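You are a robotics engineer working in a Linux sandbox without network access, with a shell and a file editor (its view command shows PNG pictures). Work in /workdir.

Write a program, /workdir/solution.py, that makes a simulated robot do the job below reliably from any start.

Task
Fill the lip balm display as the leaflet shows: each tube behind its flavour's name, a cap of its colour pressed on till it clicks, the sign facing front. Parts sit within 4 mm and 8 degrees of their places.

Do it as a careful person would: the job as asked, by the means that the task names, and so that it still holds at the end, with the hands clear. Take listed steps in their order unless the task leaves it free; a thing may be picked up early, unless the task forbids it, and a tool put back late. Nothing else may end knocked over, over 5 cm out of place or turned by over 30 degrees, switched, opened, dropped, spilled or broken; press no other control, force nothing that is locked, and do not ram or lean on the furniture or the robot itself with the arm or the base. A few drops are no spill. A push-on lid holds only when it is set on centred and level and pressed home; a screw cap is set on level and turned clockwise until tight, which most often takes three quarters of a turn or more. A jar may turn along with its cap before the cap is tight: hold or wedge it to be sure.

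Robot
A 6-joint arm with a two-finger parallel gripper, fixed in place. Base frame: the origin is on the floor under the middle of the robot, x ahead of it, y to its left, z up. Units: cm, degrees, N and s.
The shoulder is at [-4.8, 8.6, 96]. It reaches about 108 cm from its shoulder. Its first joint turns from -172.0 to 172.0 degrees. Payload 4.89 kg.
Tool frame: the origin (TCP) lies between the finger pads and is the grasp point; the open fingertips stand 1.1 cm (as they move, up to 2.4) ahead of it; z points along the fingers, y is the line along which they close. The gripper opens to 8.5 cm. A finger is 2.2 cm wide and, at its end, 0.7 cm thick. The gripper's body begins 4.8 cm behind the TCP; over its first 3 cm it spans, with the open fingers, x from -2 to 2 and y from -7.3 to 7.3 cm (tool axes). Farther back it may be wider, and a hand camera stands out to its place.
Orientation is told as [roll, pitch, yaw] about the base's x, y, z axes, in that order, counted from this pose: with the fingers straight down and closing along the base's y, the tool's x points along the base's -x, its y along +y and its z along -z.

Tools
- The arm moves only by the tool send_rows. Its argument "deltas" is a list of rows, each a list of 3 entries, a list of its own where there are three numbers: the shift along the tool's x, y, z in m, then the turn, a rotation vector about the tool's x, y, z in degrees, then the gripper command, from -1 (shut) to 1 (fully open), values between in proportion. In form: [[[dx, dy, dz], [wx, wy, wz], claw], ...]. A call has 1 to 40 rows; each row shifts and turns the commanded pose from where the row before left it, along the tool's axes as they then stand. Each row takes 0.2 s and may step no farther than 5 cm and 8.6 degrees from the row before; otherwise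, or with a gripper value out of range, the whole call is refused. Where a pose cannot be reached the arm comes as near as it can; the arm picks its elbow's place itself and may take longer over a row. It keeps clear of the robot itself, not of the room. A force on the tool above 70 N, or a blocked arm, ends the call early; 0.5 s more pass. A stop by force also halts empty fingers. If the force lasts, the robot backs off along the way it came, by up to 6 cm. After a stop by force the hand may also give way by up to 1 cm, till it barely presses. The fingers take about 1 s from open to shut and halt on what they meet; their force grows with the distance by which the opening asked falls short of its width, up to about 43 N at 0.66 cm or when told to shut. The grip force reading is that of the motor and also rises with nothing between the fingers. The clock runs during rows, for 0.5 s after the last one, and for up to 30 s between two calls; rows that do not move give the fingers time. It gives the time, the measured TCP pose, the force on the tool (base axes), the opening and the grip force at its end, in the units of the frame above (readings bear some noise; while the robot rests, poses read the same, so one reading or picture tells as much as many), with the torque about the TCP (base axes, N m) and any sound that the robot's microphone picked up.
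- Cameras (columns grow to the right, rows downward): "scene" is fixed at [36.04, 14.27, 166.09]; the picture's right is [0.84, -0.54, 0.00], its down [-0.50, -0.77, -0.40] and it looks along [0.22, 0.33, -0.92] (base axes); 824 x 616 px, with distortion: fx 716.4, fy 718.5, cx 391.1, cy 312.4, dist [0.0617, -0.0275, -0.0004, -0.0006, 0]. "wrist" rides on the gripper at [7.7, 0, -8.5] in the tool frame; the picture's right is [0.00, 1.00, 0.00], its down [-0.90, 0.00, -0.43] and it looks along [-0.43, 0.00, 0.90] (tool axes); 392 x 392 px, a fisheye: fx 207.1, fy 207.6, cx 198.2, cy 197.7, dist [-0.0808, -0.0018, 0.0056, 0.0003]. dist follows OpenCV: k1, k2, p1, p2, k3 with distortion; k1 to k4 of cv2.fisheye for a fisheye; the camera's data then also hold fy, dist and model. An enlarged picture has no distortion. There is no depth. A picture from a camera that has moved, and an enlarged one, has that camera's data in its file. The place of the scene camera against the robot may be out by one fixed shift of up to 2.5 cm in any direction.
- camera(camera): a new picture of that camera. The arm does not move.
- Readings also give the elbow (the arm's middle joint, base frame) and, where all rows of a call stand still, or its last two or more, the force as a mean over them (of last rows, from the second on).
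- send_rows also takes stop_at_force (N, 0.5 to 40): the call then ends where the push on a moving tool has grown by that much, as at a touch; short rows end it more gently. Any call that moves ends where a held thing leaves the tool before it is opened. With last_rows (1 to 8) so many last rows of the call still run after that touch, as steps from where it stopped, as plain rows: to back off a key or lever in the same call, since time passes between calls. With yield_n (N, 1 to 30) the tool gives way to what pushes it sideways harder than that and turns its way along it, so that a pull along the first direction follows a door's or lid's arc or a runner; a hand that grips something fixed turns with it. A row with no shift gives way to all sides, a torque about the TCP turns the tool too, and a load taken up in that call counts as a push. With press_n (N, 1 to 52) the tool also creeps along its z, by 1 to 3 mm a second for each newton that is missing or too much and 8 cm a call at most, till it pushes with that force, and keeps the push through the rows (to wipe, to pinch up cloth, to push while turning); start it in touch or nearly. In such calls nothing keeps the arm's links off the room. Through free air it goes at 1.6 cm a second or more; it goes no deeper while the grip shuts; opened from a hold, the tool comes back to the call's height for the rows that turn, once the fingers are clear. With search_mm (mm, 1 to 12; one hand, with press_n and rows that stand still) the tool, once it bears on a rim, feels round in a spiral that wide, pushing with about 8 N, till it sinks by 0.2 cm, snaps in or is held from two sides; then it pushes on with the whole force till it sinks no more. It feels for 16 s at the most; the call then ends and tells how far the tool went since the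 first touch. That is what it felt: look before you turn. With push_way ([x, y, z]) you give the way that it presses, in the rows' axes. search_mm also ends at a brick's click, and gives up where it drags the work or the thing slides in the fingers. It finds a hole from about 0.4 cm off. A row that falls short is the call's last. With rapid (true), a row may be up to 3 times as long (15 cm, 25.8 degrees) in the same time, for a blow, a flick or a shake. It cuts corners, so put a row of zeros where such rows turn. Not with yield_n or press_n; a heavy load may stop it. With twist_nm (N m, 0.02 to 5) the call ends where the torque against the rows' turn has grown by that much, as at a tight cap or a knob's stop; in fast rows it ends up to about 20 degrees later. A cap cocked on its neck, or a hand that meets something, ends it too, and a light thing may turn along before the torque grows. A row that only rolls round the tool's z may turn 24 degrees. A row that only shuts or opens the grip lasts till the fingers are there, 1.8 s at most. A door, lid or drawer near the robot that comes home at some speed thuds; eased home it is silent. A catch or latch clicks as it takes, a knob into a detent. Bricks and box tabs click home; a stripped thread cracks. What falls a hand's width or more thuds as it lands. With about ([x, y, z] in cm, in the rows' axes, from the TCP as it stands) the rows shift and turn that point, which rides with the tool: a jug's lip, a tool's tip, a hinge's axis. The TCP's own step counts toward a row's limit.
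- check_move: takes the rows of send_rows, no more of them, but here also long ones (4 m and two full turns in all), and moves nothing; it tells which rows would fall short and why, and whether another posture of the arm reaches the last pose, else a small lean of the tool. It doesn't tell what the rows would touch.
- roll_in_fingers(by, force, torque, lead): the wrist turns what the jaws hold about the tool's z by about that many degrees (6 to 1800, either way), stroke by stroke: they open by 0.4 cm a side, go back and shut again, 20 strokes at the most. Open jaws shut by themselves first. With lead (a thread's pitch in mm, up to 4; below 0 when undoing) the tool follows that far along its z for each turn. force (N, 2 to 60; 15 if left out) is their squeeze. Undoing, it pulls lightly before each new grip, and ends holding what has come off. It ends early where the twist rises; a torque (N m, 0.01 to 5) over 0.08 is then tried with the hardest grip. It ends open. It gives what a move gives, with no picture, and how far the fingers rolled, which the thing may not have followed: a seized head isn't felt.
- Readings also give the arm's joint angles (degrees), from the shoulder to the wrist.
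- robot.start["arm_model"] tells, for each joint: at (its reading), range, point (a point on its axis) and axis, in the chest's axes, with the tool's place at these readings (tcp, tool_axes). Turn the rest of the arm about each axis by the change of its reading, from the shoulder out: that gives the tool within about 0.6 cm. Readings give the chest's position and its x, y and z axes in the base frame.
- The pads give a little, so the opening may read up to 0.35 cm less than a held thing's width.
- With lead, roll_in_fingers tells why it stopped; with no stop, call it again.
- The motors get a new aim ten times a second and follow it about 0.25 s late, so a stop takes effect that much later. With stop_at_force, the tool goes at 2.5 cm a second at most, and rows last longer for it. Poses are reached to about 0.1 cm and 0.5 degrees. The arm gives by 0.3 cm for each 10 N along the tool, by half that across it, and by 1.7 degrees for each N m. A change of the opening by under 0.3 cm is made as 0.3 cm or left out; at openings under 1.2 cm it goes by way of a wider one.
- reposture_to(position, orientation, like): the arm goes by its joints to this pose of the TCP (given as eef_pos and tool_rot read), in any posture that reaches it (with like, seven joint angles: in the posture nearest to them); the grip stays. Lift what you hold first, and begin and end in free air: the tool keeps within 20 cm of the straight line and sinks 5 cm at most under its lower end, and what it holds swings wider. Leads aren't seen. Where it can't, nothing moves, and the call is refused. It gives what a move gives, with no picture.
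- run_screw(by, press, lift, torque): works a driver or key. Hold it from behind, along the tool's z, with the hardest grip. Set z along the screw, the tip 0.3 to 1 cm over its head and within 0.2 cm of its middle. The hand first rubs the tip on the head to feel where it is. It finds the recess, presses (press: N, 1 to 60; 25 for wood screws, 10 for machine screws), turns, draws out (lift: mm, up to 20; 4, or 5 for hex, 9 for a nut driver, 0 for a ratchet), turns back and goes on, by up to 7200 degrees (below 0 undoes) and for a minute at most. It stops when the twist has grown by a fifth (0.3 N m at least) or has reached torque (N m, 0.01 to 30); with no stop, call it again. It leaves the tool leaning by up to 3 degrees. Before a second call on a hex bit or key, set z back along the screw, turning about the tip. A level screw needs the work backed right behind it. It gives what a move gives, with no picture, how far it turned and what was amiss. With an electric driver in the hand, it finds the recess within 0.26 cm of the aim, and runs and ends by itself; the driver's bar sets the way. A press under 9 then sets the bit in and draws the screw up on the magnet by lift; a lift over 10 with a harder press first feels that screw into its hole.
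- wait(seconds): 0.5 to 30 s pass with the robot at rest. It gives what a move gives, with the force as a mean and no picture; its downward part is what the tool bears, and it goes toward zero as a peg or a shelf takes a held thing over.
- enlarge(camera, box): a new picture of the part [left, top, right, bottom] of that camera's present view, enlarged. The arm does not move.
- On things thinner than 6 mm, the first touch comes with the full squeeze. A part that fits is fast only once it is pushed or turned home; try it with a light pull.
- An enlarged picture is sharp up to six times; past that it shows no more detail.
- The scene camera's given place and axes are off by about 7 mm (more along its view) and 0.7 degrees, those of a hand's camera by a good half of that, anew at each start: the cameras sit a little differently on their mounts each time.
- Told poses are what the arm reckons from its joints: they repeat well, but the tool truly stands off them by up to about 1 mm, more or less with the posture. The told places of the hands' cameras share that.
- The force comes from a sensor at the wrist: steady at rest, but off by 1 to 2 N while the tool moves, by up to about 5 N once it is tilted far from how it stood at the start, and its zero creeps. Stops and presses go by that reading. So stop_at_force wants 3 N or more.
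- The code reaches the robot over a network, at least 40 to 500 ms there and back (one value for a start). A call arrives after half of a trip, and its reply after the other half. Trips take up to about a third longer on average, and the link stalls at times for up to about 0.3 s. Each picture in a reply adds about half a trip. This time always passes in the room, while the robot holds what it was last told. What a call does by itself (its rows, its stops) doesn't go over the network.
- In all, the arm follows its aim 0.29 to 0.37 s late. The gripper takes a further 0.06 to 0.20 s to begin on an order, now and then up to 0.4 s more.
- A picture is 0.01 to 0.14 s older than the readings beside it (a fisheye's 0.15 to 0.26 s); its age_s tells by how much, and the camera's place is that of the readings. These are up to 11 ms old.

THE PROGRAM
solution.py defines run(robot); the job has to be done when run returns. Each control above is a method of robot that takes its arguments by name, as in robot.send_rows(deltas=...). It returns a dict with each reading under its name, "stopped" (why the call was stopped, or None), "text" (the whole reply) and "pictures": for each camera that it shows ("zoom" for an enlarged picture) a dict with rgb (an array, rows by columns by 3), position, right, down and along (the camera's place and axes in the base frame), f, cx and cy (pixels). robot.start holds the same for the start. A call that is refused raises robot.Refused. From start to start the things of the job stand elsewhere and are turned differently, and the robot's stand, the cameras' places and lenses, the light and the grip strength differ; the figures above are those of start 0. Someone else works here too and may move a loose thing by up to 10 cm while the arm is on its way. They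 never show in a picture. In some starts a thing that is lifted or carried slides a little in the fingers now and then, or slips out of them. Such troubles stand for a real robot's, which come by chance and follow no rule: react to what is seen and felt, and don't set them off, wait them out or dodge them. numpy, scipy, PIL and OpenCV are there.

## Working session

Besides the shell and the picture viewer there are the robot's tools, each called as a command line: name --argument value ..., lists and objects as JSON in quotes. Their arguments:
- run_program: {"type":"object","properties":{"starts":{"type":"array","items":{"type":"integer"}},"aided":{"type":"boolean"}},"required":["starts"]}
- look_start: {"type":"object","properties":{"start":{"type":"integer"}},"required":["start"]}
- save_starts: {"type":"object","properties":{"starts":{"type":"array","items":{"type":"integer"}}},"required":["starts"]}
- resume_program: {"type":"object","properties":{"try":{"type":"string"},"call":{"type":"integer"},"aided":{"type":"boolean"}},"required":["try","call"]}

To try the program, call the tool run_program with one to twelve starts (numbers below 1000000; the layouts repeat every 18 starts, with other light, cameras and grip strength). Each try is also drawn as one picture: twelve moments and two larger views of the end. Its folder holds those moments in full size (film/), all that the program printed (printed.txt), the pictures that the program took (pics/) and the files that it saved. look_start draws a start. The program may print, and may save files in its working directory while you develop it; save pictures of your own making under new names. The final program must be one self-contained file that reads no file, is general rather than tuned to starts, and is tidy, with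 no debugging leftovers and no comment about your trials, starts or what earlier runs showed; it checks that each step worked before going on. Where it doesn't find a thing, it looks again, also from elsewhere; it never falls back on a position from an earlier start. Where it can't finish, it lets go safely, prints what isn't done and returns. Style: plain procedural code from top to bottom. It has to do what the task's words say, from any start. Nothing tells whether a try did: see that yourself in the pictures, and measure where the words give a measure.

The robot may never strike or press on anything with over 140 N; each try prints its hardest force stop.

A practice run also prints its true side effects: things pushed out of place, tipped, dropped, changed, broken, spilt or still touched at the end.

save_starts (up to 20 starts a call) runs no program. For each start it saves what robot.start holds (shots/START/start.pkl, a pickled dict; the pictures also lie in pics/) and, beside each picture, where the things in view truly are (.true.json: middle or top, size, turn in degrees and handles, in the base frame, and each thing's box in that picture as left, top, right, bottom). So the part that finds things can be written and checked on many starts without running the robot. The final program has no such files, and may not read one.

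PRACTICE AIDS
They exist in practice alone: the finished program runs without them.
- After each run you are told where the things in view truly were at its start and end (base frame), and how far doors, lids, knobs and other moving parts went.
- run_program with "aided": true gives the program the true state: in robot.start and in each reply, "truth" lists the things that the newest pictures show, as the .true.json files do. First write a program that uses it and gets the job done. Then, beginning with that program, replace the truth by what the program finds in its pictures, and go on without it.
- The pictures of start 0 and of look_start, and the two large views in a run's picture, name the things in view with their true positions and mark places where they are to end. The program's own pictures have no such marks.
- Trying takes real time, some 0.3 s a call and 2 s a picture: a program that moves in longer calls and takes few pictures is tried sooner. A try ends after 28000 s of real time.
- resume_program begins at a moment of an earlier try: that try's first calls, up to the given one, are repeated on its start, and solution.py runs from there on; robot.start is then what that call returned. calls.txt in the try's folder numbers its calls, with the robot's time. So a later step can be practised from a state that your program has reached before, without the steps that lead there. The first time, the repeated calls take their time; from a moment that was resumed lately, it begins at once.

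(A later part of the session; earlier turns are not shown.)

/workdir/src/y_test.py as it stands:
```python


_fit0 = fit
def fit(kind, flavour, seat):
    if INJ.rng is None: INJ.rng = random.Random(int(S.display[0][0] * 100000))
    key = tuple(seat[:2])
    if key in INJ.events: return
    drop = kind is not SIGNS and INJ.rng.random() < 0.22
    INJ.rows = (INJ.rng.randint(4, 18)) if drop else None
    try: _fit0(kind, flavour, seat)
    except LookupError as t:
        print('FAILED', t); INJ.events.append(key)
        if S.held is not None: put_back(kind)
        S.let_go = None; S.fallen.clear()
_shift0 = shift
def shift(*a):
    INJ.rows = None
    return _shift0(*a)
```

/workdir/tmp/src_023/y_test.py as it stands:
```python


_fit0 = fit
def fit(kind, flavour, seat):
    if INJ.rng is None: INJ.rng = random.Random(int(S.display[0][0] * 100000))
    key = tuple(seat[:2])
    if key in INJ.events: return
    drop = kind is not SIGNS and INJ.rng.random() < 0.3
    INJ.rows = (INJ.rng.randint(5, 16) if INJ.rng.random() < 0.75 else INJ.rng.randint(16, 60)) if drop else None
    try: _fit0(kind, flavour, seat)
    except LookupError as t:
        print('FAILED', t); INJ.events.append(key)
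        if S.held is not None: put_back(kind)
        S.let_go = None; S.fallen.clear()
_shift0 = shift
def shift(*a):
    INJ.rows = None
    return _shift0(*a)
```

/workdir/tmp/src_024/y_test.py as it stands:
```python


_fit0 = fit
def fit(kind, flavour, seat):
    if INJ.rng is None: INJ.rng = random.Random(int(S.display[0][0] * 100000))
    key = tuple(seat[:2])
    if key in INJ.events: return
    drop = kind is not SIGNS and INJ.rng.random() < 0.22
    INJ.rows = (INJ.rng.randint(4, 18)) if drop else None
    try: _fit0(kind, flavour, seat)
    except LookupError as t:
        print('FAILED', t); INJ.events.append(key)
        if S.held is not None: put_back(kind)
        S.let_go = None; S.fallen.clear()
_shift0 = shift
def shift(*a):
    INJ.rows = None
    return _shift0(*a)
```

```bash
cd /workdir && for d in runs/027_start*; do echo $d; sed -n '/== sd/,/  -> /p' $d/log.txt | grep -E "took|pick_sign|SIGN|squared|FAULT|held|sink (2.3|1.6|5.5)|secure|PRINT|!!" | cut -c1-190; done
```

```text
runs/027_start410
38   #10 find_sign SIGN_IN_REST like 0.6 at [80.12, 15.39, 74.49] d [0.16, -0.26, -0.07] rot [0.0, 0.0, 1.2]
43   #11 pick_sign SIGN like 0.81 at [80.21, 15.28, 74.4] d [-0.08, -0.12, -0.09] rot [0.0, 0.0, -0.1]
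52   #12 pick_sign SIGN like 0.5 at [80.1, 15.27, 74.51] d [0.04, -0.1, 0.12] rot [0.0, 0.0, 0.1]
63   took [80.1, 15.27, 74.51] head -108.99 tilt 0 open 0.59 37.4
82   sink 5.5 12 True z 87.88 foot [71.33, 35.85, 82.53] F [0.4, 0.3, 0.9] T [0.0, 0.01, -0.01] open 0.59 
85   squared [-1.99, 0.0, 5.3]
87   #14 measure_sign SIGN_HELD like 0.36 at [70.4, 35.96, 85.87] d [0.03, 0.01, -0.02] rot [0.0, 0.0, 0.0]
87   FAULT 0.3
87   held sign [-2.32, 0.01, 5.32] [('display sign', [-1.9, 0.0, 1.9], 0)]
101   sink 2.3 4 True z 87.88 foot [70.49, 35.96, 82.55] F [0.3, -0.1, 0.5] T [-0.03, 0.05, -0.0] open 0.59 
114   sink 5.5 12 True z 87.87 foot [71.35, 35.87, 82.54] F [0.5, 0.2, 1.5] T [-0.05, 0.06, -0.01] open 0.59 
116   squared [-2.32, 0.01, 5.33]
119   #15 measure_sign SIGN_HELD like 0.39 at [70.34, 35.62, 85.92] d [-0.32, -0.01, 0.02] rot [0.0, 0.0, 0.0]
119   FAULT -0.3
119   held sign [-1.7, 0.0, 5.31] [('display sign', [-2.0, 0.1, 1.8], 0)]
134   sink 2.3 4 True z 87.8 foot [70.54, 36.01, 82.5] F [0.1, -0.2, -0.4] T [-0.02, -0.05, 0.01] open 0.59 
147   sink 5.5 12 True z 87.88 foot [71.31, 35.71, 82.56] F [0.6, 0.0, 1.1] T [0.02, -0.01, 0.0] open 0.59 
149   squared [-1.7, 0.0, 5.32]
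152   #16 measure_sign SIGN_HELD like 0.36 at [70.52, 36.31, 85.82] d [0.32, -0.01, -0.02] rot [0.0, 0.0, 0.0]
152   held sign [-2.02, -0.01, 5.34] [('display sign', [-2.0, 0.0, 1.9], 0)]
166   sink 2.3 4 True z 86.26 foot [70.47, 36.09, 80.91] F [-0.1, -0.1, 0.8] T [0.03, -0.04, 0.0] open 0.59 
173   #18 sign_in_slot SIGN like 0.76 at [70.26, 36.06, 80.87] d [0.08, 0.25, -0.46] rot [1.0, -0.2, -0.0]
173   secure True 
runs/027_start9003
39   #10 find_sign SIGN_IN_REST like 0.74 at [64.87, 13.49, 74.35] d [-0.01, -0.39, -0.22] rot [0.0, 0.0, 0.2]
44   #11 pick_sign SIGN like 0.87 at [64.85, 13.46, 74.34] d [-0.04, 0.01, -0.01] rot [0.0, 0.0, -0.1]
53   #12 pick_sign SIGN like 0.76 at [64.8, 13.53, 74.48] d [-0.04, -0.07, 0.14] rot [0.0, 0.0, 0.1]
65   took [64.8, 13.53, 74.48] head 67.63 tilt 0 open 0.6 23.4
82   sink 5.5 12 True z 87.94 foot [61.72, 29.03, 82.47] F [-0.1, 0.8, 1.5] T [0.03, 0.04, -0.0] open 0.6 
84   squared [-2.03, -0.0, 5.34]
87   #14 measure_sign SIGN_HELD like 0.59 at [61.55, 28.01, 85.95] d [0.04, 0.04, -0.02] rot [0.0, 0.0, 0.0]
87   FAULT 0.3
87   held sign [-1.68, -0.04, 5.37] [('display sign', [-1.9, 0.0, 1.9], 0)]
97   sink 2.3 4 True z 87.75 foot [61.64, 28.06, 82.39] F [0.1, 0.1, 0.2] T [0.0, 0.02, -0.0] open 0.6 
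110   sink 5.5 12 True z 87.9 foot [61.81, 28.99, 82.53] F [0.2, 0.7, 1.3] T [0.06, 0.01, 0.01] open 0.6 
112   squared [-1.68, -0.04, 5.3]
115   #15 measure_sign SIGN_HELD like 0.57 at [61.86, 28.0, 86.0] d [-0.35, 0.01, 0.02] rot [0.0, 0.0, 0.0]
115   FAULT -0.3
115   held sign [-2.33, -0.05, 5.28] [('display sign', [-2.0, 0.0, 2.0], 0)]
125   sink 2.3 4 True z 87.9 foot [61.59, 28.1, 82.62] F [0.0, 0.4, 0.3] T [0.06, -0.03, -0.01] open 0.6 
138   sink 5.5 12 True z 87.92 foot [61.73, 28.99, 82.65] F [-0.1, 0.5, 1.1] T [0.04, -0.0, -0.01] open 0.6 
140   squared [-2.33, -0.05, 5.29]
143   #16 measure_sign SIGN_HELD like 0.58 at [61.26, 28.16, 85.95] d [0.38, 0.01, -0.02] rot [0.0, 0.0, 0.0]
143   held sign [-1.96, -0.06, 5.31] [('display sign', [-1.9, -0.0, 2.0], 0)]
157   sink 2.3 4 True z 86.3 foot [61.52, 28.02, 80.99] F [0.2, 0.4, 0.3] T [0.06, 0.0, 0.02] open 0.6 
165   #18 sign_in_slot SIGN like 0.82 at [61.56, 27.85, 80.89] d [0.07, 0.19, -0.44] rot [1.4, -0.3, 0.1]
165   secure True 
runs/027_start9004
34   #10 find_sign SIGN_IN_REST like 0.58 at [77.98, 30.5, 74.38] d [0.13, -0.45, -0.15] rot [0.0, 0.0, -0.5]
39   #11 pick_sign SIGN like 0.85 at [77.92, 30.43, 74.29] d [-0.09, 0.04, -0.09] rot [0.0, 0.0, -0.0]
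48   #12 pick_sign SIGN like 0.84 at [77.93, 30.44, 74.44] d [-0.02, 0.01, 0.15] rot [0.0, 0.0, 0.2]
59   took [77.93, 30.44, 74.44] head 74.76 tilt 10 open 0.6 27.3
76   sink 5.5 12 True z 87.9 foot [81.91, 50.2, 82.46] F [0.0, -0.1, 1.0] T [-0.08, -0.03, -0.03] open 0.6 
78   squared [-1.17, -0.0, 5.71]
81   #14 measure_sign SIGN_HELD like 0.63 at [82.65, 50.44, 85.88] d [-0.02, 0.06, 0.03] rot [0.0, 0.0, 0.0]
81   FAULT 0.6
81   held sign [-0.6, -0.05, 5.58] [('display sign', [-1.7, -0.1, 2.2], 1)]
91   sink 2.3 4 True z 87.73 foot [82.67, 50.37, 82.34] F [0.4, -0.5, -0.3] T [0.02, -0.04, -0.03] open 0.6 
104   sink 5.5 12 True z 87.9 foot [81.73, 50.06, 82.49] F [0.5, 0.0, 1.3] T [-0.01, 0.0, -0.05] open 0.6 
106   squared [-0.6, -0.05, 5.58]
109   #15 measure_sign SIGN_HELD like 0.35 at [82.59, 50.72, 85.87] d [-0.39, 0.01, 0.02] rot [0.0, 0.0, 0.0]
109   FAULT -0.3
109   held sign [-1.29, -0.06, 5.67] [('display sign', [-1.7, 0.0, 2.2], 1)]
124   sink 2.3 4 True z 86.3 foot [82.67, 50.34, 80.92] F [0.1, 0.1, 0.9] T [0.04, 0.07, -0.01] open 0.6 
132   #17 sign_in_slot SIGN like 0.79 at [82.75, 50.22, 80.74] d [0.1, 0.06, -0.48] rot [0.3, -0.1, 0.1]
132   secure True 
runs/027_start9008
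29   #10 find_sign SIGN_IN_REST like 0.66 at [84.96, 16.67, 74.08] d [0.06, -0.7, -0.28] rot [0.0, 0.0, 0.0]
34   #11 pick_sign SIGN like 0.87 at [84.96, 16.79, 74.13] d [0.1, 0.05, 0.06] rot [0.0, 0.0, 0.0]
42   #12 pick_sign SIGN like 0.89 at [85.05, 16.83, 74.26] d [-0.08, 0.06, 0.13] rot [0.0, 0.0, -0.2]
52   took [85.05, 16.83, 74.26] head 61.45 tilt 0 open 0.6 36.4
67   sink 5.5 12 True z 87.52 foot [77.75, 37.99, 82.24] F [0.0, 0.2, 0.9] T [-0.04, 0.02, 0.01] open 0.6 
69   squared [-2.08, 0.0, 5.19]
72   #14 measure_sign SIGN_HELD like 0.57 at [78.4, 37.7, 85.71] d [0.09, -0.02, 0.02] rot [0.0, 0.0, 0.0]
72   FAULT 0.6
72   held sign [-1.39, 0.02, 5.17] [('display sign', [-2.1, 0.1, 1.6], 0)]
81   sink 2.3 4 True z 87.42 foot [78.49, 37.83, 82.26] F [-0.1, 0.0, -0.3] T [0.01, -0.0, -0.01] open 0.6 
94   sink 5.5 12 True z 87.53 foot [77.69, 37.96, 82.35] F [-0.1, -0.1, 0.8] T [0.01, -0.04, 0.0] open 0.6 
95   squared [-1.39, 0.02, 5.2]
98   #15 measure_sign SIGN_HELD like 0.54 at [78.31, 37.32, 85.69] d [0.47, 0.01, 0.02] rot [0.0, 0.0, 0.0]
98   FAULT -0.3
98   held sign [-1.22, 0.01, 5.18] [('display sign', [-2.1, 0.1, 1.6], 0)]
106   sink 2.3 4 True z 87.44 foot [78.5, 37.88, 82.26] F [0.2, -0.1, 0.1] T [-0.02, 0.0, 0.01] open 0.6 
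118   sink 5.5 12 True z 87.55 foot [77.57, 38.02, 82.36] F [0.1, 0.0, 1.1] T [-0.01, -0.03, -0.02] open 0.6 
120   squared [-1.22, 0.01, 5.23]
122   #16 measure_sign SIGN_HELD like 0.54 at [78.28, 37.35, 85.63] d [0.46, 0.0, 0.02] rot [0.0, 0.0, 0.0]
122   held sign [-0.76, 0.01, 5.21] [('display sign', [-2.0, 0.1, 1.5], 1)]
135   sink 2.3 4 True z 87.42 foot [78.53, 37.76, 82.22] F [0.0, 0.0, 0.4] T [0.0, 0.0, 0.0] open 0.6 
147   sink 5.5 12 True z 87.54 foot [77.6, 38.0, 82.33] F [-0.3, 0.1, 0.9] T [0.01, -0.03, 0.0] open 0.6 
149   squared [-0.76, 0.01, 5.24]
152   #17 measure_sign SIGN_HELD like 0.28 at [78.39, 37.69, 85.61] d [0.1, 0.0, 0.02] rot [0.0, 0.0, 0.0]
152   held sign [-0.76, 0.01, 5.24] [('display sign', [-2.1, 0.1, 1.5], 0)]
165   sink 2.3 4 True z 87.41 foot [78.57, 37.9, 82.18] F [0.6, -0.3, 0.1] T [-0.08, -0.0, 0.0] open 0.6 
177   sink 5.5 12 True z 87.52 foot [77.65, 37.92, 82.27] F [0.3, -0.2, 1.2] T [-0.08, 0.02, -0.0] open 0.6 
179   squared [-0.76, 0.01, 5.19]
181   #18 measure_sign SIGN_HELD like 0.29 at [78.42, 37.82, 85.7] d [-0.03, 0.0, 0.02] rot [0.0, 0.0, 0.0]
181   held sign [-0.76, 0.01, 5.19] [('display sign', [-2.1, 0.1, 1.6], 1)]
190   sink 2.3 4 True z 87.39 foot [78.54, 37.86, 82.21] F [0.5, -0.2, 0.4] T [-0.07, 0.01, -0.01] open 0.6 
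202   sink 5.5 12 True z 87.53 foot [77.62, 38.0, 82.33] F [-0.2, 0.2, 0.8] T [-0.06, -0.06, -0.03] open 0.6 
204   squared [-0.76, 0.01, 5.17]
206   #19 measure_sign SIGN_HELD like 0.34 at [78.41, 37.44, 85.63] d [0.37, -0.0, -0.02] rot [0.0, 0.0, 0.0]
206   held sign [-0.39, 0.01, 5.19] [('display sign', [-2.0, 0.2, 1.5], 1)]
215   sink 2.3 4 True z 87.43 foot [78.5, 37.85, 82.24] F [0.1, -0.3, 0.4] T [-0.0, -0.01, -0.0] open 0.6 
227   sink 5.5 12 True z 87.53 foot [77.67, 38.02, 82.33] F [-0.5, 0.6, 1.2] T [-0.03, 0.07, 0.02] open 0.6 
229   squared [-0.39, 0.01, 5.2]
232   #20 measure_sign SIGN_HELD like 0.55 at [78.49, 37.92, 85.65] d [-0.18, -0.01, -0.02] rot [0.0, 0.0, 0.0]
232   held sign [-0.57, 0.02, 5.22] [('display sign', [-2.1, 0.1, 1.5], 1)]
240   sink 2.3 4 True z 87.46 foot [78.48, 37.69, 82.24] F [0.3, -0.4, 0.7] T [-0.05, -0.05, -0.02] open 0.6 
252   sink 5.5 12 True z 87.53 foot [77.61, 37.89, 82.31] F [0.3, 0.6, 0.9] T [-0.03, 0.08, -0.0] open 0.6 
254   squared [-0.57, 0.02, 5.18]
256   #21 measure_sign SIGN_HELD like 0.56 at [78.49, 37.82, 85.71] d [0.01, 0.0, 0.0] rot [0.0, 0.0, 0.0]
256   held sign [-0.56, 0.02, 5.18] [('display sign', [-2.1, 0.1, 1.5], 1)]
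272   sink 2.3 4 True z 87.48 foot [78.57, 38.0, 82.3] F [0.3, -0.1, 0.4] T [-0.01, -0.02, 0.0] open 0.6 
273 PRINT Trying again: the sign would not go home.
288   sink 5.5 12 True z 87.53 foot [77.61, 37.98, 82.34] F [0.0, 0.4, 1.3] T [-0.04, 0.04, -0.01] open 0.6 
290   squared [-0.56, 0.02, 5.18]
292   #23 measure_sign SIGN_HELD like 0.56 at [78.47, 37.79, 85.65] d [0.0, 0.0, -0.0] rot [0.0, 0.0, 0.0]
292   held sign [-0.56, 0.01, 5.18] [('display sign', [-2.1, 0.1, 1.5], 0)]
307   sink 2.3 4 True z 87.39 foot [78.51, 37.8, 82.22] F [0.6, -0.6, 0.3] T [-0.08, -0.04, 0.0] open 0.6 
319   sink 5.5 12 True z 87.54 foot [77.64, 37.95, 82.36] F [-0.2, 0.1, 1.1] T [-0.08, -0.0, -0.02] open 0.6 
321   squared [-0.56, 0.01, 5.18]
324   #24 measure_sign SIGN_HELD like 0.56 at [78.4, 37.75, 85.64] d [-0.01, 0.01, -0.02] rot [0.0, 0.0, 0.0]
324   held sign [-0.56, 0.01, 5.2] [('display sign', [-2.1, 0.1, 1.5], 0)]
333   sink 2.3 4 True z 87.48 foot [78.52, 37.83, 82.28] F [0.6, -0.2, 0.9] T [-0.09, -0.08, -0.02] open 0.6 
346   sink 5.5 12 True z 87.54 foot [77.67, 37.92, 82.34] F [0.4, 0.1, 0.4] T [-0.06, 0.0, -0.0] open 0.6 
347   squared [-0.56, 0.01, 5.18]
350   #25 measure_sign SIGN_HELD like 0.57 at [78.4, 37.81, 85.69] d [0.0, 0.0, 0.0] rot [0.0, 0.0, 0.0]
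350   held sign [-0.56, 0.0, 5.18] [('display sign', [-2.1, 0.1, 1.6], 1)]
360   sink 2.3 4 True z 87.42 foot [78.49, 37.74, 82.25] F [0.5, -0.7, 0.6] T [-0.1, -0.14, -0.01] open 0.6 
372   sink 5.5 12 True z 87.53 foot [77.65, 37.93, 82.35] F [0.1, 0.1, 0.6] T [-0.04, -0.02, -0.01] open 0.6 
374   squared [-0.56, 0.0, 5.16]
376   #26 measure_sign SIGN_HELD like 0.56 at [78.43, 37.75, 85.73] d [0.01, -0.01, 0.02] rot [0.0, 0.0, 0.0]
376   held sign [-0.56, 0.02, 5.14] [('display sign', [-2.0, 0.1, 1.5], 1)]
383   sink 2.3 4 True z 87.36 foot [78.53, 37.87, 82.22] F [0.1, -0.3, 0.9] T [-0.02, -0.09, 0.0] open 0.6 
395   sink 5.5 12 True z 87.5 foot [77.57, 37.97, 82.36] F [0.2, 0.3, 0.9] T [-0.04, 0.05, -0.0] open 0.6 
397   squared [-0.56, 0.02, 5.16]
399   #27 measure_sign SIGN_HELD like 0.55 at [78.51, 37.81, 85.68] d [0.01, 0.01, 0.02] rot [0.0, 0.0, 0.0]
399   held sign [-0.55, 0.01, 5.14] [('display sign', [-2.1, 0.1, 1.5], 1)]
408   sink 2.3 4 True z 87.46 foot [78.58, 37.88, 82.32] F [0.3, -0.2, 1.2] T [-0.07, -0.05, -0.01] open 0.6 
420   sink 5.5 12 True z 87.52 foot [77.71, 37.98, 82.38] F [0.1, 0.0, 0.8] T [-0.06, 0.0, 0.01] open 0.6 
422   squared [-0.55, 0.01, 5.2]
424   #28 measure_sign SIGN_HELD like 0.57 at [78.46, 37.83, 85.65] d [-0.02, 0.01, -0.02] rot [0.0, 0.0, 0.0]
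424   held sign [-0.57, 0.01, 5.22] [('display sign', [-2.1, 0.1, 1.6], 0)]
432   sink 2.3 4 True z 87.5 foot [78.48, 37.81, 82.28] F [0.4, -0.5, 0.7] T [-0.04, -0.04, 0.0] open 0.6 
444   sink 5.5 12 True z 87.51 foot [77.59, 38.03, 82.28] F [0.1, 0.0, 0.9] T [-0.05, -0.01, 0.01] open 0.6 
446   squared [-0.57, 0.01, 5.13]
449   #29 measure_sign SIGN_HELD like 0.54 at [78.47, 37.73, 85.69] d [0.02, -0.02, -0.02] rot [0.0, 0.0, 0.0]
449   held sign [-0.55, 0.03, 5.15] [('display sign', [-2.0, 0.1, 1.5], 0)]
456   sink 2.3 4 True z 87.8 foot [78.49, 37.65, 82.65] F [0.8, -0.4, 0.9] T [-0.12, -0.11, 0.01] open 0.6 
468   sink 5.5 12 True z 87.6 foot [77.62, 38.02, 82.45] F [0.2, -0.1, 1.4] T [-0.14, -0.16, -0.02] open 0.6 
470   squared [-0.55, 0.03, 5.26]
472   #30 measure_sign SIGN_HELD like 0.56 at [78.43, 37.76, 85.62] d [-0.01, 0.02, -0.02] rot [0.0, 0.0, 0.0]
472   held sign [-0.56, 0.01, 5.28] [('display sign', [-2.1, 0.1, 1.6], 1)]
481   sink 2.3 4 True z 87.59 foot [78.5, 37.97, 82.31] F [0.7, -0.6, 0.1] T [-0.1, -0.06, 0.01] open 0.6 
482 PRINT Trying again: the sign would not go home.
497   sink 5.5 12 True z 87.6 foot [77.6, 37.97, 82.32] F [0.8, -1.1, 2.1] T [-0.1, -0.13, 0.03] open 0.6 
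499   squared [-0.56, 0.01, 5.29]
501   #32 measure_sign SIGN_HELD like 0.55 at [78.48, 37.84, 85.6] d [-0.01, -0.02, 0.0] rot [0.0, 0.0, 0.0]
501   held sign [-0.57, 0.03, 5.28] [('display sign', [-2.0, 0.1, 1.6], 0)]
508   sink 2.3 4 True z 87.56 foot [78.5, 37.8, 82.27] F [0.9, -0.2, 0.7] T [-0.09, -0.11, 0.03] open 0.6 
520   sink 5.5 12 True z 87.57 foot [77.54, 38.04, 82.28] F [0.2, -0.5, 0.8] T [-0.14, -0.03, 0.01] open 0.6 
522   squared [-0.57, 0.03, 5.2]
524   #33 measure_sign SIGN_HELD like 0.56 at [78.44, 37.76, 85.65] d [0.01, 0.01, -0.02] rot [0.0, 0.0, 0.0]
524   held sign [-0.56, 0.02, 5.22] [('display sign', [-2.1, 0.1, 1.6], 0)]
533   sink 2.3 4 True z 87.54 foot [78.52, 37.84, 82.32] F [0.7, -0.4, 0.3] T [-0.11, -0.03, 0.01] open 0.6 
545   sink 5.5 12 True z 87.56 foot [77.59, 37.99, 82.34] F [0.1, -0.3, 1.0] T [-0.16, -0.02, 0.02] open 0.6 
547   squared [-0.56, 0.02, 5.23]
549   #34 measure_sign SIGN_HELD like 0.57 at [78.42, 37.75, 85.66] d [-0.0, 0.01, 0.0] rot [0.0, 0.0, 0.0]
549   held sign [-0.56, 0.01, 5.23] [('display sign', [-2.0, 0.1, 1.6], 0)]
556   sink 2.3 4 True z 87.58 foot [78.49, 37.71, 82.34] F [0.6, -0.6, 1.0] T [-0.09, -0.12, 0.02] open 0.6 
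568   sink 5.5 12 True z 87.56 foot [77.67, 37.91, 82.33] F [0.2, -0.2, 0.5] T [-0.13, -0.01, 0.02] open 0.6 
570   squared [-0.56, 0.01, 5.18]
572   #35 measure_sign SIGN_HELD like 0.57 at [78.42, 37.86, 85.67] d [0.01, 0.0, -0.02] rot [0.0, 0.0, 0.0]
572   held sign [-0.55, 0.0, 5.2] [('display sign', [-2.1, 0.1, 1.6], 0)]
581   sink 2.3 4 True z 87.51 foot [78.52, 37.92, 82.31] F [0.6, -0.7, -0.1] T [-0.1, -0.05, -0.01] open 0.6 
593   sink 5.5 12 True z 87.57 foot [77.55, 37.96, 82.36] F [0.4, -0.3, 0.9] T [-0.05, -0.02, 0.01] open 0.6 
595   squared [-0.55, 0.0, 5.24]
597   #36 measure_sign SIGN_HELD like 0.55 at [78.49, 37.72, 85.67] d [-0.01, -0.02, 0.02] rot [0.0, 0.0, 0.0]
597   held sign [-0.56, 0.02, 5.21] [('display sign', [-2.0, 0.1, 1.6], 0)]
604   sink 2.3 4 True z 87.52 foot [78.59, 37.8, 82.3] F [0.5, -0.3, 0.7] T [-0.06, -0.06, 0.0] open 0.6 
616   sink 5.5 12 True z 87.59 foot [77.6, 38.0, 82.37] F [0.0, 0.0, 0.5] T [-0.1, -0.01, -0.0] open 0.6 
618   squared [-0.56, 0.03, 5.28]
620   #37 measure_sign SIGN_HELD like 0.54 at [78.5, 37.76, 85.6] d [-0.01, -0.0, 0.0] rot [0.0, 0.0, 0.0]
< truncated lines 185-313 >
...'display sign', [-2.0, 0.1, 2.3], 1)]
1307   sink 2.3 4 True z 88.25 foot [78.48, 37.66, 82.32] F [0.7, -0.5, 0.3] T [-0.09, -0.03, 0.01] open 0.6 
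1319   sink 5.5 12 True z 88.32 foot [77.67, 38.0, 82.38] F [0.3, 0.1, 1.0] T [-0.06, 0.06, -0.0] open 0.6 
1321   squared [-0.61, 0.02, 5.99]
1324   #66 measure_sign SIGN_HELD like 0.53 at [78.38, 37.79, 85.63] d [-0.01, 0.01, 0.02] rot [0.0, 0.0, 0.0]
1324   held sign [-0.62, 0.01, 5.97] [('display sign', [-2.0, 0.1, 2.3], 1)]
1337   sink 2.3 4 True z 88.23 foot [78.54, 37.96, 82.27] F [0.5, -0.1, 0.4] T [-0.06, 0.03, 0.01] open 0.6 
1338 PRINT Trying again: the sign would not go home.
1353   sink 5.5 12 True z 88.35 foot [77.73, 37.98, 82.38] F [0.7, -1.0, 1.6] T [-0.05, -0.09, 0.04] open 0.6 
1355   squared [-0.62, 0.01, 6.05]
1357   #68 measure_sign SIGN_HELD like 0.54 at [78.42, 37.74, 85.6] d [-0.01, 0.01, 0.02] rot [0.0, 0.0, 0.0]
1357   held sign [-0.64, 0.0, 6.03] [('display sign', [-2.1, 0.1, 2.3], 0)]
1366   sink 2.3 4 True z 88.29 foot [78.51, 37.86, 82.26] F [0.5, -0.2, 0.2] T [-0.06, 0.01, 0.02] open 0.6 
1378   sink 5.5 12 True z 88.31 foot [77.7, 37.95, 82.28] F [0.3, -0.1, 0.9] T [-0.11, 0.05, 0.03] open 0.6 
1380   squared [-0.64, 0.0, 5.95]
1382   #69 measure_sign SIGN_HELD like 0.56 at [78.43, 37.77, 85.71] d [0.02, -0.01, 0.02] rot [0.0, 0.0, 0.0]
1382   held sign [-0.62, 0.01, 5.93] [('display sign', [-2.0, 0.1, 2.3], 0)]
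1390   sink 2.3 4 True z 88.28 foot [78.51, 37.84, 82.35] F [0.1, 0.0, 0.8] T [0.0, -0.04, 0.0] open 0.6 
1402   sink 5.5 12 True z 88.32 foot [77.67, 38.01, 82.39] F [0.1, 0.0, 1.4] T [-0.03, 0.07, 0.01] open 0.6 
1404   squared [-0.62, 0.01, 5.98]
1407   #70 measure_sign SIGN_HELD like 0.54 at [78.47, 37.83, 85.72] d [-0.0, -0.0, 0.02] rot [0.0, 0.0, 0.0]
1407   held sign [-0.62, 0.01, 5.96] [('display sign', [-2.0, 0.1, 2.3], 0)]
1418   sink 2.3 4 True z 88.23 foot [78.45, 37.77, 82.27] F [0.2, -0.2, 0.4] T [0.0, 0.0, 0.01] open 0.6 
1430   sink 5.5 12 True z 88.33 foot [77.71, 37.96, 82.37] F [0.5, 0.7, 0.8] T [-0.09, 0.12, -0.0] open 0.6 
1432   squared [-0.62, 0.01, 6.0]
1435   #71 measure_sign SIGN_HELD like 0.53 at [78.44, 37.83, 85.61] d [-0.0, 0.0, 0.02] rot [0.0, 0.0, 0.0]
1435   held sign [-0.63, 0.01, 5.98] [('display sign', [-2.0, 0.1, 2.3], 0)]
1443   sink 2.3 4 True z 88.3 foot [78.55, 37.91, 82.32] F [0.5, 0.0, 1.0] T [-0.06, -0.07, 0.01] open 0.6 
1455   sink 5.5 12 True z 88.33 foot [77.65, 38.03, 82.34] F [-0.3, 0.2, 1.2] T [-0.06, 0.05, 0.03] open 0.6 
1457   squared [-0.63, 0.01, 5.98]
1459   #72 measure_sign SIGN_HELD like 0.53 at [78.45, 37.79, 85.66] d [-0.0, -0.0, 0.0] rot [0.0, 0.0, 0.0]
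1459   held sign [-0.63, 0.01, 5.98] [('display sign', [-2.0, 0.1, 2.3], 0)]
1469   sink 2.3 4 True z 88.27 foot [78.63, 37.76, 82.29] F [0.5, 0.3, 0.1] T [-0.06, 0.04, 0.01] open 0.6 
1482   sink 5.5 12 True z 88.33 foot [77.66, 37.97, 82.34] F [0.0, 0.1, 0.8] T [-0.06, 0.03, -0.0] open 0.6 
1484   squared [-0.63, 0.01, 5.97]
1486   #73 measure_sign SIGN_HELD like 0.56 at [78.4, 37.76, 85.73] d [0.01, 0.0, 0.02] rot [0.0, 0.0, 0.0]
1486   held sign [-0.62, 0.01, 5.95] [('display sign', [-2.1, 0.1, 2.3], 0)]
1494   sink 2.3 4 True z 88.19 foot [78.51, 37.86, 82.25] F [0.3, -0.3, 0.6] T [-0.02, 0.0, 0.01] open 0.6 
1507   sink 5.5 12 True z 88.34 foot [77.63, 38.01, 82.39] F [0.1, 0.0, 1.3] T [-0.12, 0.02, 0.01] open 0.6 
1508   squared [-0.62, 0.01, 6.0]
1511   #74 measure_sign SIGN_HELD like 0.55 at [78.49, 37.73, 85.64] d [-0.0, -0.01, 0.02] rot [0.0, 0.0, 0.0]
1511   held sign [-0.63, 0.02, 5.98] [('display sign', [-2.1, 0.1, 2.3], 0)]
1522   sink 2.3 4 True z 88.23 foot [78.49, 37.6, 82.25] F [0.5, -0.1, 1.5] T [-0.03, -0.06, 0.02] open 0.6 
1535   sink 5.5 12 True z 88.32 foot [77.59, 38.01, 82.34] F [-0.3, 0.3, 1.0] T [-0.03, 0.07, 0.01] open 0.6 
1536   squared [-0.63, 0.02, 5.94]
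1539   #75 measure_sign SIGN_HELD like 0.53 at [78.44, 37.76, 85.66] d [-0.0, 0.0, -0.0] rot [0.0, 0.0, 0.0]
1539   held sign [-0.63, 0.01, 5.95] [('display sign', [-2.1, 0.1, 2.3], 1)]
1552   sink 2.3 4 True z 88.23 foot [78.58, 38.03, 82.29] F [0.5, -0.3, 0.3] T [-0.06, -0.01, 0.0] open 0.6 
1553 PRINT Trying again: the sign would not go home.
1568   sink 5.5 12 True z 88.32 foot [77.64, 38.01, 82.37] F [0.2, 0.3, 1.4] T [-0.09, 0.08, 0.01] open 0.6 
1570   squared [-0.63, 0.01, 5.94]
1572   #77 measure_sign SIGN_HELD like 0.55 at [78.45, 37.71, 85.74] d [0.01, -0.0, 0.02] rot [0.0, 0.0, 0.0]
1572   held sign [-0.62, 0.02, 5.92] [('display sign', [-2.0, 0.1, 2.3], 1)]
1582   sink 2.3 4 True z 88.21 foot [78.53, 37.8, 82.29] F [0.4, -0.5, 1.6] T [0.01, -0.08, 0.02] open 0.6 
1594   sink 5.5 12 True z 88.32 foot [77.62, 37.94, 82.39] F [0.2, 0.5, 1.5] T [-0.08, 0.09, 0.02] open 0.6 
1596   squared [-0.62, 0.02, 5.97]
1599   #78 measure_sign SIGN_HELD like 0.55 at [78.43, 37.82, 85.67] d [-0.01, 0.01, 0.02] rot [0.0, 0.0, 0.0]
1599   held sign [-0.63, 0.01, 5.95] [('display sign', [-2.0, 0.1, 2.3], 1)]
1608   sink 2.3 4 True z 88.23 foot [78.53, 37.83, 82.28] F [0.6, 0.1, 1.4] T [-0.06, -0.03, 0.01] open 0.6 
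1620   sink 5.5 12 True z 88.32 foot [77.64, 37.96, 82.37] F [0.1, 0.9, 1.4] T [-0.05, 0.11, 0.02] open 0.6 
1622   squared [-0.63, 0.01, 5.99]
1625   #79 measure_sign SIGN_HELD like 0.51 at [78.48, 37.79, 85.68] d [-0.0, -0.03, 0.02] rot [0.0, 0.0, 0.0]
1625   held sign [-0.63, 0.03, 5.97] [('display sign', [-2.1, 0.1, 2.2], 1)]
1634   sink 2.3 4 True z 88.25 foot [78.49, 37.79, 82.28] F [0.6, 0.1, 1.6] T [-0.04, -0.02, 0.02] open 0.6 
1646   sink 5.5 12 True z 88.33 foot [77.7, 37.96, 82.36] F [-0.1, 0.5, 1.5] T [-0.05, 0.08, 0.01] open 0.6 
1648   squared [-0.63, 0.03, 5.99]
1651   #80 measure_sign SIGN_HELD like 0.54 at [78.46, 37.74, 85.65] d [0.0, 0.02, 0.0] rot [0.0, 0.0, 0.0]
1651   held sign [-0.63, 0.02, 5.99] [('display sign', [-2.0, 0.2, 2.3], 1)]
1662   sink 2.3 4 True z 88.26 foot [78.51, 37.89, 82.27] F [0.6, 0.2, 1.5] T [-0.05, -0.03, 0.01] open 0.6 
1674   sink 5.5 12 True z 88.31 foot [77.69, 38.0, 82.32] F [-0.2, 0.5, 1.0] T [-0.03, 0.06, -0.02] open 0.6 
1676   squared [-0.63, 0.02, 5.96]
1679   #81 measure_sign SIGN_HELD like 0.53 at [78.5, 37.77, 85.72] d [0.01, -0.0, 0.02] rot [0.0, 0.0, 0.0]
1679   held sign [-0.62, 0.02, 5.94] [('display sign', [-2.0, 0.1, 2.4], 0)]
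1687   sink 2.3 4 True z 88.28 foot [78.57, 37.8, 82.34] F [0.5, 0.5, 0.6] T [-0.09, 0.1, 0.01] open 0.6 
1699   sink 5.5 12 True z 88.31 foot [77.74, 37.97, 82.37] F [0.2, 1.1, 1.0] T [-0.04, 0.17, 0.01] open 0.6 
1701   squared [-0.62, 0.02, 5.95]
1703   #82 measure_sign SIGN_HELD like 0.56 at [78.43, 37.8, 85.71] d [0.0, 0.01, 0.02] rot [0.0, 0.0, 0.0]
1703   held sign [-0.61, 0.01, 5.93] [('display sign', [-2.0, 0.1, 2.3], 0)]
1713   sink 2.3 4 True z 88.26 foot [78.44, 37.82, 82.34] F [0.4, 0.5, 1.7] T [-0.03, -0.01, 0.01] open 0.6 
1725   sink 5.5 12 True z 88.33 foot [77.62, 38.02, 82.4] F [0.4, 0.9, 1.0] T [-0.06, 0.14, -0.0] open 0.6 
1727   squared [-0.62, 0.01, 5.99]
1730   #83 measure_sign SIGN_HELD like 0.54 at [78.47, 37.78, 85.71] d [-0.01, -0.01, 0.02] rot [0.0, 0.0, 0.0]
1730   held sign [-0.63, 0.02, 5.97] [('display sign', [-2.1, 0.1, 2.4], 0)]
1742   sink 2.3 4 True z 88.21 foot [78.51, 37.66, 82.24] F [0.7, 0.5, 0.9] T [-0.05, 0.09, -0.0] open 0.6 
1755   sink 5.5 12 True z 88.31 foot [77.74, 37.98, 82.33] F [0.0, 1.0, 1.3] T [-0.06, 0.14, -0.01] open 0.6 
1756   squared [-0.63, 0.02, 5.92]
1759   #84 measure_sign SIGN_HELD like 0.56 at [78.42, 37.8, 85.7] d [0.01, 0.01, 0.02] rot [0.0, 0.0, 0.0]
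1759   held sign [-0.61, 0.01, 5.9] [('display sign', [-2.1, 0.2, 2.3], 0)]
1770   sink 2.3 4 True z 88.25 foot [78.56, 38.0, 82.35] F [0.6, 0.9, 1.4] T [-0.06, 0.06, -0.01] open 0.6 
1772 PRINT Trying again: the sign would not go home.
1786   sink 5.5 12 True z 88.33 foot [77.71, 37.96, 82.43] F [0.2, 0.9, 1.5] T [-0.07, 0.08, -0.03] open 0.6 
1788   squared [-0.61, 0.01, 5.98]
1791   #86 measure_sign SIGN_HELD like 0.53 at [78.42, 37.81, 85.68] d [-0.01, 0.01, 0.02] rot [0.0, 0.0, 0.0]
1791   held sign [-0.62, 0.0, 5.96] [('display sign', [-2.0, 0.1, 2.3], 0)]
1803   sink 2.3 4 True z 88.26 foot [78.5, 37.81, 82.3] F [0.4, 0.8, 1.4] T [-0.0, 0.04, 0.01] open 0.6 
1816   sink 5.5 12 True z 88.32 foot [77.67, 37.97, 82.36] F [0.1, 1.2, 1.3] T [-0.04, 0.16, -0.01] open 0.6 
1817   squared [-0.62, 0.0, 5.95]
1820   #87 measure_sign SIGN_HELD like 0.47 at [78.34, 37.81, 85.7] d [-0.0, -0.01, -0.02] rot [0.0, 0.0, 0.0]
1820   held sign [-0.63, 0.01, 5.97] [('display sign', [-2.0, 0.1, 2.3], 0)]
1831   sink 2.3 4 True z 88.26 foot [78.52, 37.84, 82.29] F [0.3, 0.3, 0.8] T [-0.0, 0.07, -0.0] open 0.6 
1843   sink 5.5 12 True z 88.32 foot [77.63, 37.97, 82.35] F [0.1, 0.6, 1.2] T [-0.04, 0.1, -0.03] open 0.6 
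1845   squared [-0.63, 0.01, 5.94]
1848   #88 measure_sign SIGN_HELD like 0.53 at [78.42, 37.83, 85.76] d [0.01, 0.01, 0.02] rot [0.0, 0.0, 0.0]
1848   held sign [-0.62, 0.01, 5.92] [('display sign', [-2.0, 0.1, 2.3], 0)]
1860   sink 2.3 4 True z 88.23 foot [78.54, 37.71, 82.31] F [0.2, 0.9, 0.6] T [0.01, 0.13, -0.01] open 0.6 
1872   sink 5.5 12 True z 88.32 foot [77.72, 37.99, 82.4] F [0.0, 1.2, 1.5] T [-0.04, 0.19, 0.01] open 0.6 
1874   squared [-0.62, 0.01, 5.97]
1876   #89 measure_sign SIGN_HELD like 0.52 at [78.4, 37.78, 85.68] d [-0.01, 0.0, 0.02] rot [0.0, 0.0, 0.0]
1876   held sign [-0.62, 0.0, 5.95] [('display sign', [-2.0, 0.1, 2.3], 0)]
1885   sink 2.3 4 True z 88.23 foot [78.54, 37.92, 82.28] F [0.6, 0.8, 1.0] T [-0.05, 0.15, -0.01] open 0.6 
1897   sink 5.5 12 True z 88.3 foot [77.66, 38.07, 82.34] F [0.3, 1.2, 1.3] T [-0.02, 0.14, -0.01] open 0.6 
1899   squared [-0.62, 0.0, 5.94]
1901   #90 measure_sign SIGN_HELD like 0.55 at [78.44, 37.84, 85.69] d [0.0, -0.0, 0.02] rot [0.0, 0.0, 0.0]
1901   held sign [-0.62, 0.01, 5.92] [('display sign', [-2.0, 0.1, 2.3], 0)]
1914   sink 2.3 4 True z 88.22 foot [78.55, 37.83, 82.3] F [0.0, 0.9, 0.5] T [0.02, 0.15, -0.01] open 0.6 
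1926   sink 5.5 12 True z 88.31 foot [77.7, 38.0, 82.39] F [-0.4, 0.8, 1.7] T [-0.03, 0.15, -0.01] open 0.6 
1928   squared [-0.62, 0.01, 5.91]
1930   #91 measure_sign SIGN_HELD like 0.54 at [78.46, 37.86, 85.72] d [0.01, -0.0, 0.02] rot [0.0, 0.0, 0.0]
1930   held sign [-0.61, 0.01, 5.89] [('display sign', [-2.0, 0.0, 2.3], 1)]
1940   sink 2.3 4 True z 88.25 foot [78.48, 37.81, 82.36] F [0.4, 0.9, 0.9] T [0.0, 0.16, 0.01] open 0.6 
1952   sink 5.5 12 True z 88.32 foot [77.61, 38.01, 82.42] F [0.5, 1.4, 1.2] T [-0.09, 0.2, 0.01] open 0.6 
1954   squared [-0.61, 0.01, 5.97]
1956   #92 measure_sign SIGN_HELD like 0.56 at [78.37, 37.83, 85.68] d [-0.01, -0.0, 0.02] rot [0.0, 0.0, 0.0]
1956   held sign [-0.62, 0.01, 5.95] [('display sign', [-2.0, 0.1, 2.3], 1)]
1966   sink 2.3 4 True z 88.23 foot [78.44, 37.74, 82.28] F [0.6, 0.8, 0.8] T [-0.03, 0.15, -0.01] open 0.6 
1978   sink 5.5 12 True z 88.31 foot [77.64, 38.01, 82.36] F [0.3, 1.2, 1.4] T [-0.06, 0.14, -0.01] open 0.6 
1980   squared [-0.62, 0.01, 5.97]
1983   #93 measure_sign SIGN_HELD like 0.53 at [78.41, 37.78, 85.71] d [-0.0, -0.0, 0.02] rot [0.0, 0.0, 0.0]
1983   held sign [-0.63, 0.01, 5.95] [('display sign', [-2.0, 0.1, 2.3], 1)]
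1991   sink 2.3 4 True z 88.22 foot [78.55, 37.99, 82.27] F [0.3, 0.8, 0.5] T [0.0, 0.14, -0.01] open 0.6 
1992 PRINT Trying again: the sign would not go home.
2007   sink 5.5 12 True z 88.32 foot [77.7, 38.07, 82.36] F [0.2, 1.3, 1.4] T [-0.09, 0.21, 0.01] open 0.6 
2009   squared [-0.63, 0.01, 6.04]
2012   #95 measure_sign SIGN_HELD like 0.53 at [78.49, 37.77, 85.65] d [-0.01, -0.01, 0.02] rot [0.0, 0.0, 0.0]
2012   held sign [-0.63, 0.02, 6.01] [('display sign', [-2.1, 0.1, 2.3], 0)]
2018   sink 2.3 4 True z 88.21 foot [78.49, 37.78, 82.2] F [0.8, 0.6, 1.5] T [-0.08, 0.06, 0.0] open 0.6 
2031   sink 5.5 12 True z 88.32 foot [77.66, 38.03, 82.3] F [0.4, 1.3, 1.5] T [-0.08, 0.17, 0.01] open 0.6 
2033   squared [-0.63, 0.02, 5.97]
2035   #96 measure_sign SIGN_HELD like 0.55 at [78.43, 37.71, 85.65] d [0.01, 0.01, 0.02] rot [0.0, 0.0, 0.0]
2035   held sign [-0.63, 0.01, 5.95] [('display sign', [-2.0, 0.1, 2.3], 0)]
2046   sink 2.3 4 True z 88.21 foot [78.53, 37.84, 82.27] F [0.8, 1.1, 0.5] T [-0.06, 0.2, 0.01] open 0.6 
2058   sink 5.5 12 True z 88.31 foot [77.68, 37.99, 82.36] F [0.4, 1.4, 1.7] T [-0.06, 0.18, 0.03] open 0.6 
2060   squared [-0.63, 0.01, 5.97]
2063   #97 measure_sign SIGN_HELD like 0.54 at [78.4, 37.82, 85.69] d [-0.0, 0.01, 0.02] rot [0.0, 0.0, 0.0]
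2063   held sign [-0.63, 0.01, 5.95] [('display sign', [-2.0, 0.1, 2.3], 0)]
2077   sink 2.3 4 True z 88.18 foot [78.52, 37.75, 82.23] F [0.5, 0.7, 0.7] T [-0.01, 0.09, 0.02] open 0.6 
2089   sink 5.5 12 True z 88.32 foot [77.56, 38.05, 82.36] F [0.2, 1.7, 1.6] T [-0.03, 0.17, -0.01] open 0.6 
2091   squared [-0.63, 0.01, 5.97]
2094   #98 measure_sign SIGN_HELD like 0.54 at [78.45, 37.72, 85.71] d [-0.0, -0.01, 0.02] rot [0.0, 0.0, 0.0]
2094   held sign [-0.63, 0.02, 5.95] [('display sign', [-2.0, 0.0, 2.3], 0)]
2100   sink 2.3 4 True z 88.2 foot [78.49, 37.84, 82.26] F [0.5, 0.9, 1.8] T [0.0, 0.1, 0.02] open 0.6 
2112   sink 5.5 12 True z 88.33 foot [77.63, 38.02, 82.38] F [0.5, 1.1, 1.5] T [-0.07, 0.2, 0.02] open 0.6 
2114   squared [-0.63, 0.02, 6.0]
2117   #99 measure_sign SIGN_HELD like 0.52 at [78.42, 37.83, 85.65] d [-0.01, 0.01, 0.0] rot [0.0, 0.0, 0.0]
2117   held sign [-0.64, 0.01, 6.0] [('display sign', [-2.0, 0.1, 2.3], 1)]
2125   sink 2.3 4 True z 88.23 foot [78.55, 37.8, 82.24] F [0.6, 1.1, 1.1] T [-0.04, 0.16, 0.01] open 0.6 
2137   sink 5.5 12 True z 88.33 foot [77.6, 38.02, 82.33] F [0.2, 1.9, 2.1] T [-0.05, 0.28, 0.02] open 0.6 
2139   squared [-0.64, 0.01, 5.97]
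2142   #100 measure_sign SIGN_HELD like 0.55 at [78.4, 37.71, 85.72] d [0.01, -0.0, 0.02] rot [0.0, 0.0, 0.0]
2142   held sign [-0.63, 0.01, 5.95] [('display sign', [-2.0, 0.1, 2.3], 1)]
2150   sink 2.3 4 True z 88.18 foot [78.5, 37.84, 82.23] F [0.7, 0.9, 0.6] T [-0.05, 0.16, 0.03] open 0.6 
2162   sink 5.5 12 True z 88.33 foot [77.64, 38.0, 82.37] F [0.6, 1.2, 1.9] T [-0.04, 0.2, 0.02] open 0.6 
2164   squared [-0.63, 0.01, 5.99]
2167   #101 measure_sign SIGN_HELD like 0.55 at [78.45, 37.74, 85.6] d [-0.01, 0.0, -0.0] rot [0.0, 0.0, 0.0]
2167   held sign [-0.63, 0.01, 5.99] [('display sign', [-2.0, 0.1, 2.3], 0)]
2175   sink 2.3 4 True z 88.21 foot [78.47, 37.66, 82.22] F [0.9, 1.3, 1.7] T [-0.06, 0.09, 0.02] open 0.6 
2187   sink 5.5 12 True z 88.37 foot [77.69, 38.02, 82.38] F [0.5, 1.4, 1.9] T [-0.02, 0.01, 0.01] open 0.6 
2189   squared [-0.63, 0.01, 6.02]
2192   #102 measure_sign SIGN_HELD like 0.54 at [78.39, 37.78, 85.68] d [0.02, 0.0, 0.02] rot [0.0, 0.0, 0.0]
2192   held sign [-0.62, 0.01, 6.0] [('display sign', [-2.0, 0.1, 2.4], 0)]
2203   sink 2.3 4 True z 88.31 foot [78.56, 38.01, 82.31] F [0.4, 1.1, 0.9] T [-0.03, 0.16, -0.0] open 0.6 
2204 PRINT Trying again: the sign would not go home.
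2206 PRINT Stopped: the display sign could not be seated. Not done: display sign at [0.  6.6]
```

```bash
cd /workdir && ls && cat build.sh && wc -l src/*.py && ls runs | tail -20
```

```text
build.sh
core.py
pics
runs
shots
solution.py
src
start0
tmp
#!/bin/bash
cd /workdir
cat src/a_head.py src/b_motion.py src/c_vision.py src/d_shapes.py src/e_find.py src/f_job.py | cat -s | python3 -c "
import sys,re
s=sys.stdin.read()
s=re.sub(r'\n+(?=(def |# -----))', '\n\n\n', s)
s=re.sub(r'(# -----[^\n]*\n(?:#[^\n]*\n)*)\n+', r'\1\n', s)
s=re.sub(r'(\n    [^\n]*)\n\n(?=[A-Z#])', lambda m: m.group(1)+('\n\n\n' if m.group(1).startswith('\n    return') else '\n\n'), s)
sys.stdout.write(s.rstrip()+'\n')" > core.py
case "$1" in
final) cp core.py solution.py;;
collect) cat core.py src/y_inject.py src/y_collect.py src/z_debug.py > solution.py;;
sign) cat core.py src/y_sign.py src/z_debug.py > solution.py;;
inject) cat core.py src/y_inject.py src/y_test.py src/z_debug.py > solution.py;;
*) cat core.py src/z_debug.py > solution.py;;
esac
python3 -c "import solution"
   31 src/a_head.py
  196 src/b_motion.py
  234 src/c_vision.py
   52 src/collect0.py
   44 src/d_shapes.py
  122 src/e_find.py
  763 src/f_job.py
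   61 src/y_collect.py
   28 src/y_inject.py
   18 src/y_sign.py
   18 src/y_test.py
   76 src/z_debug.py
 1643 total
025_start9002
025_start9003
025_start9003r
025_start9004
025_start9005
025_start9006
025_start9007
025_start9008
025_start9008r
025_start9009
025_start9010
025_start9011
026_start410
026_start513
026_start9003
026_start9008
027_start410
027_start9003
027_start9004
027_start9008
```

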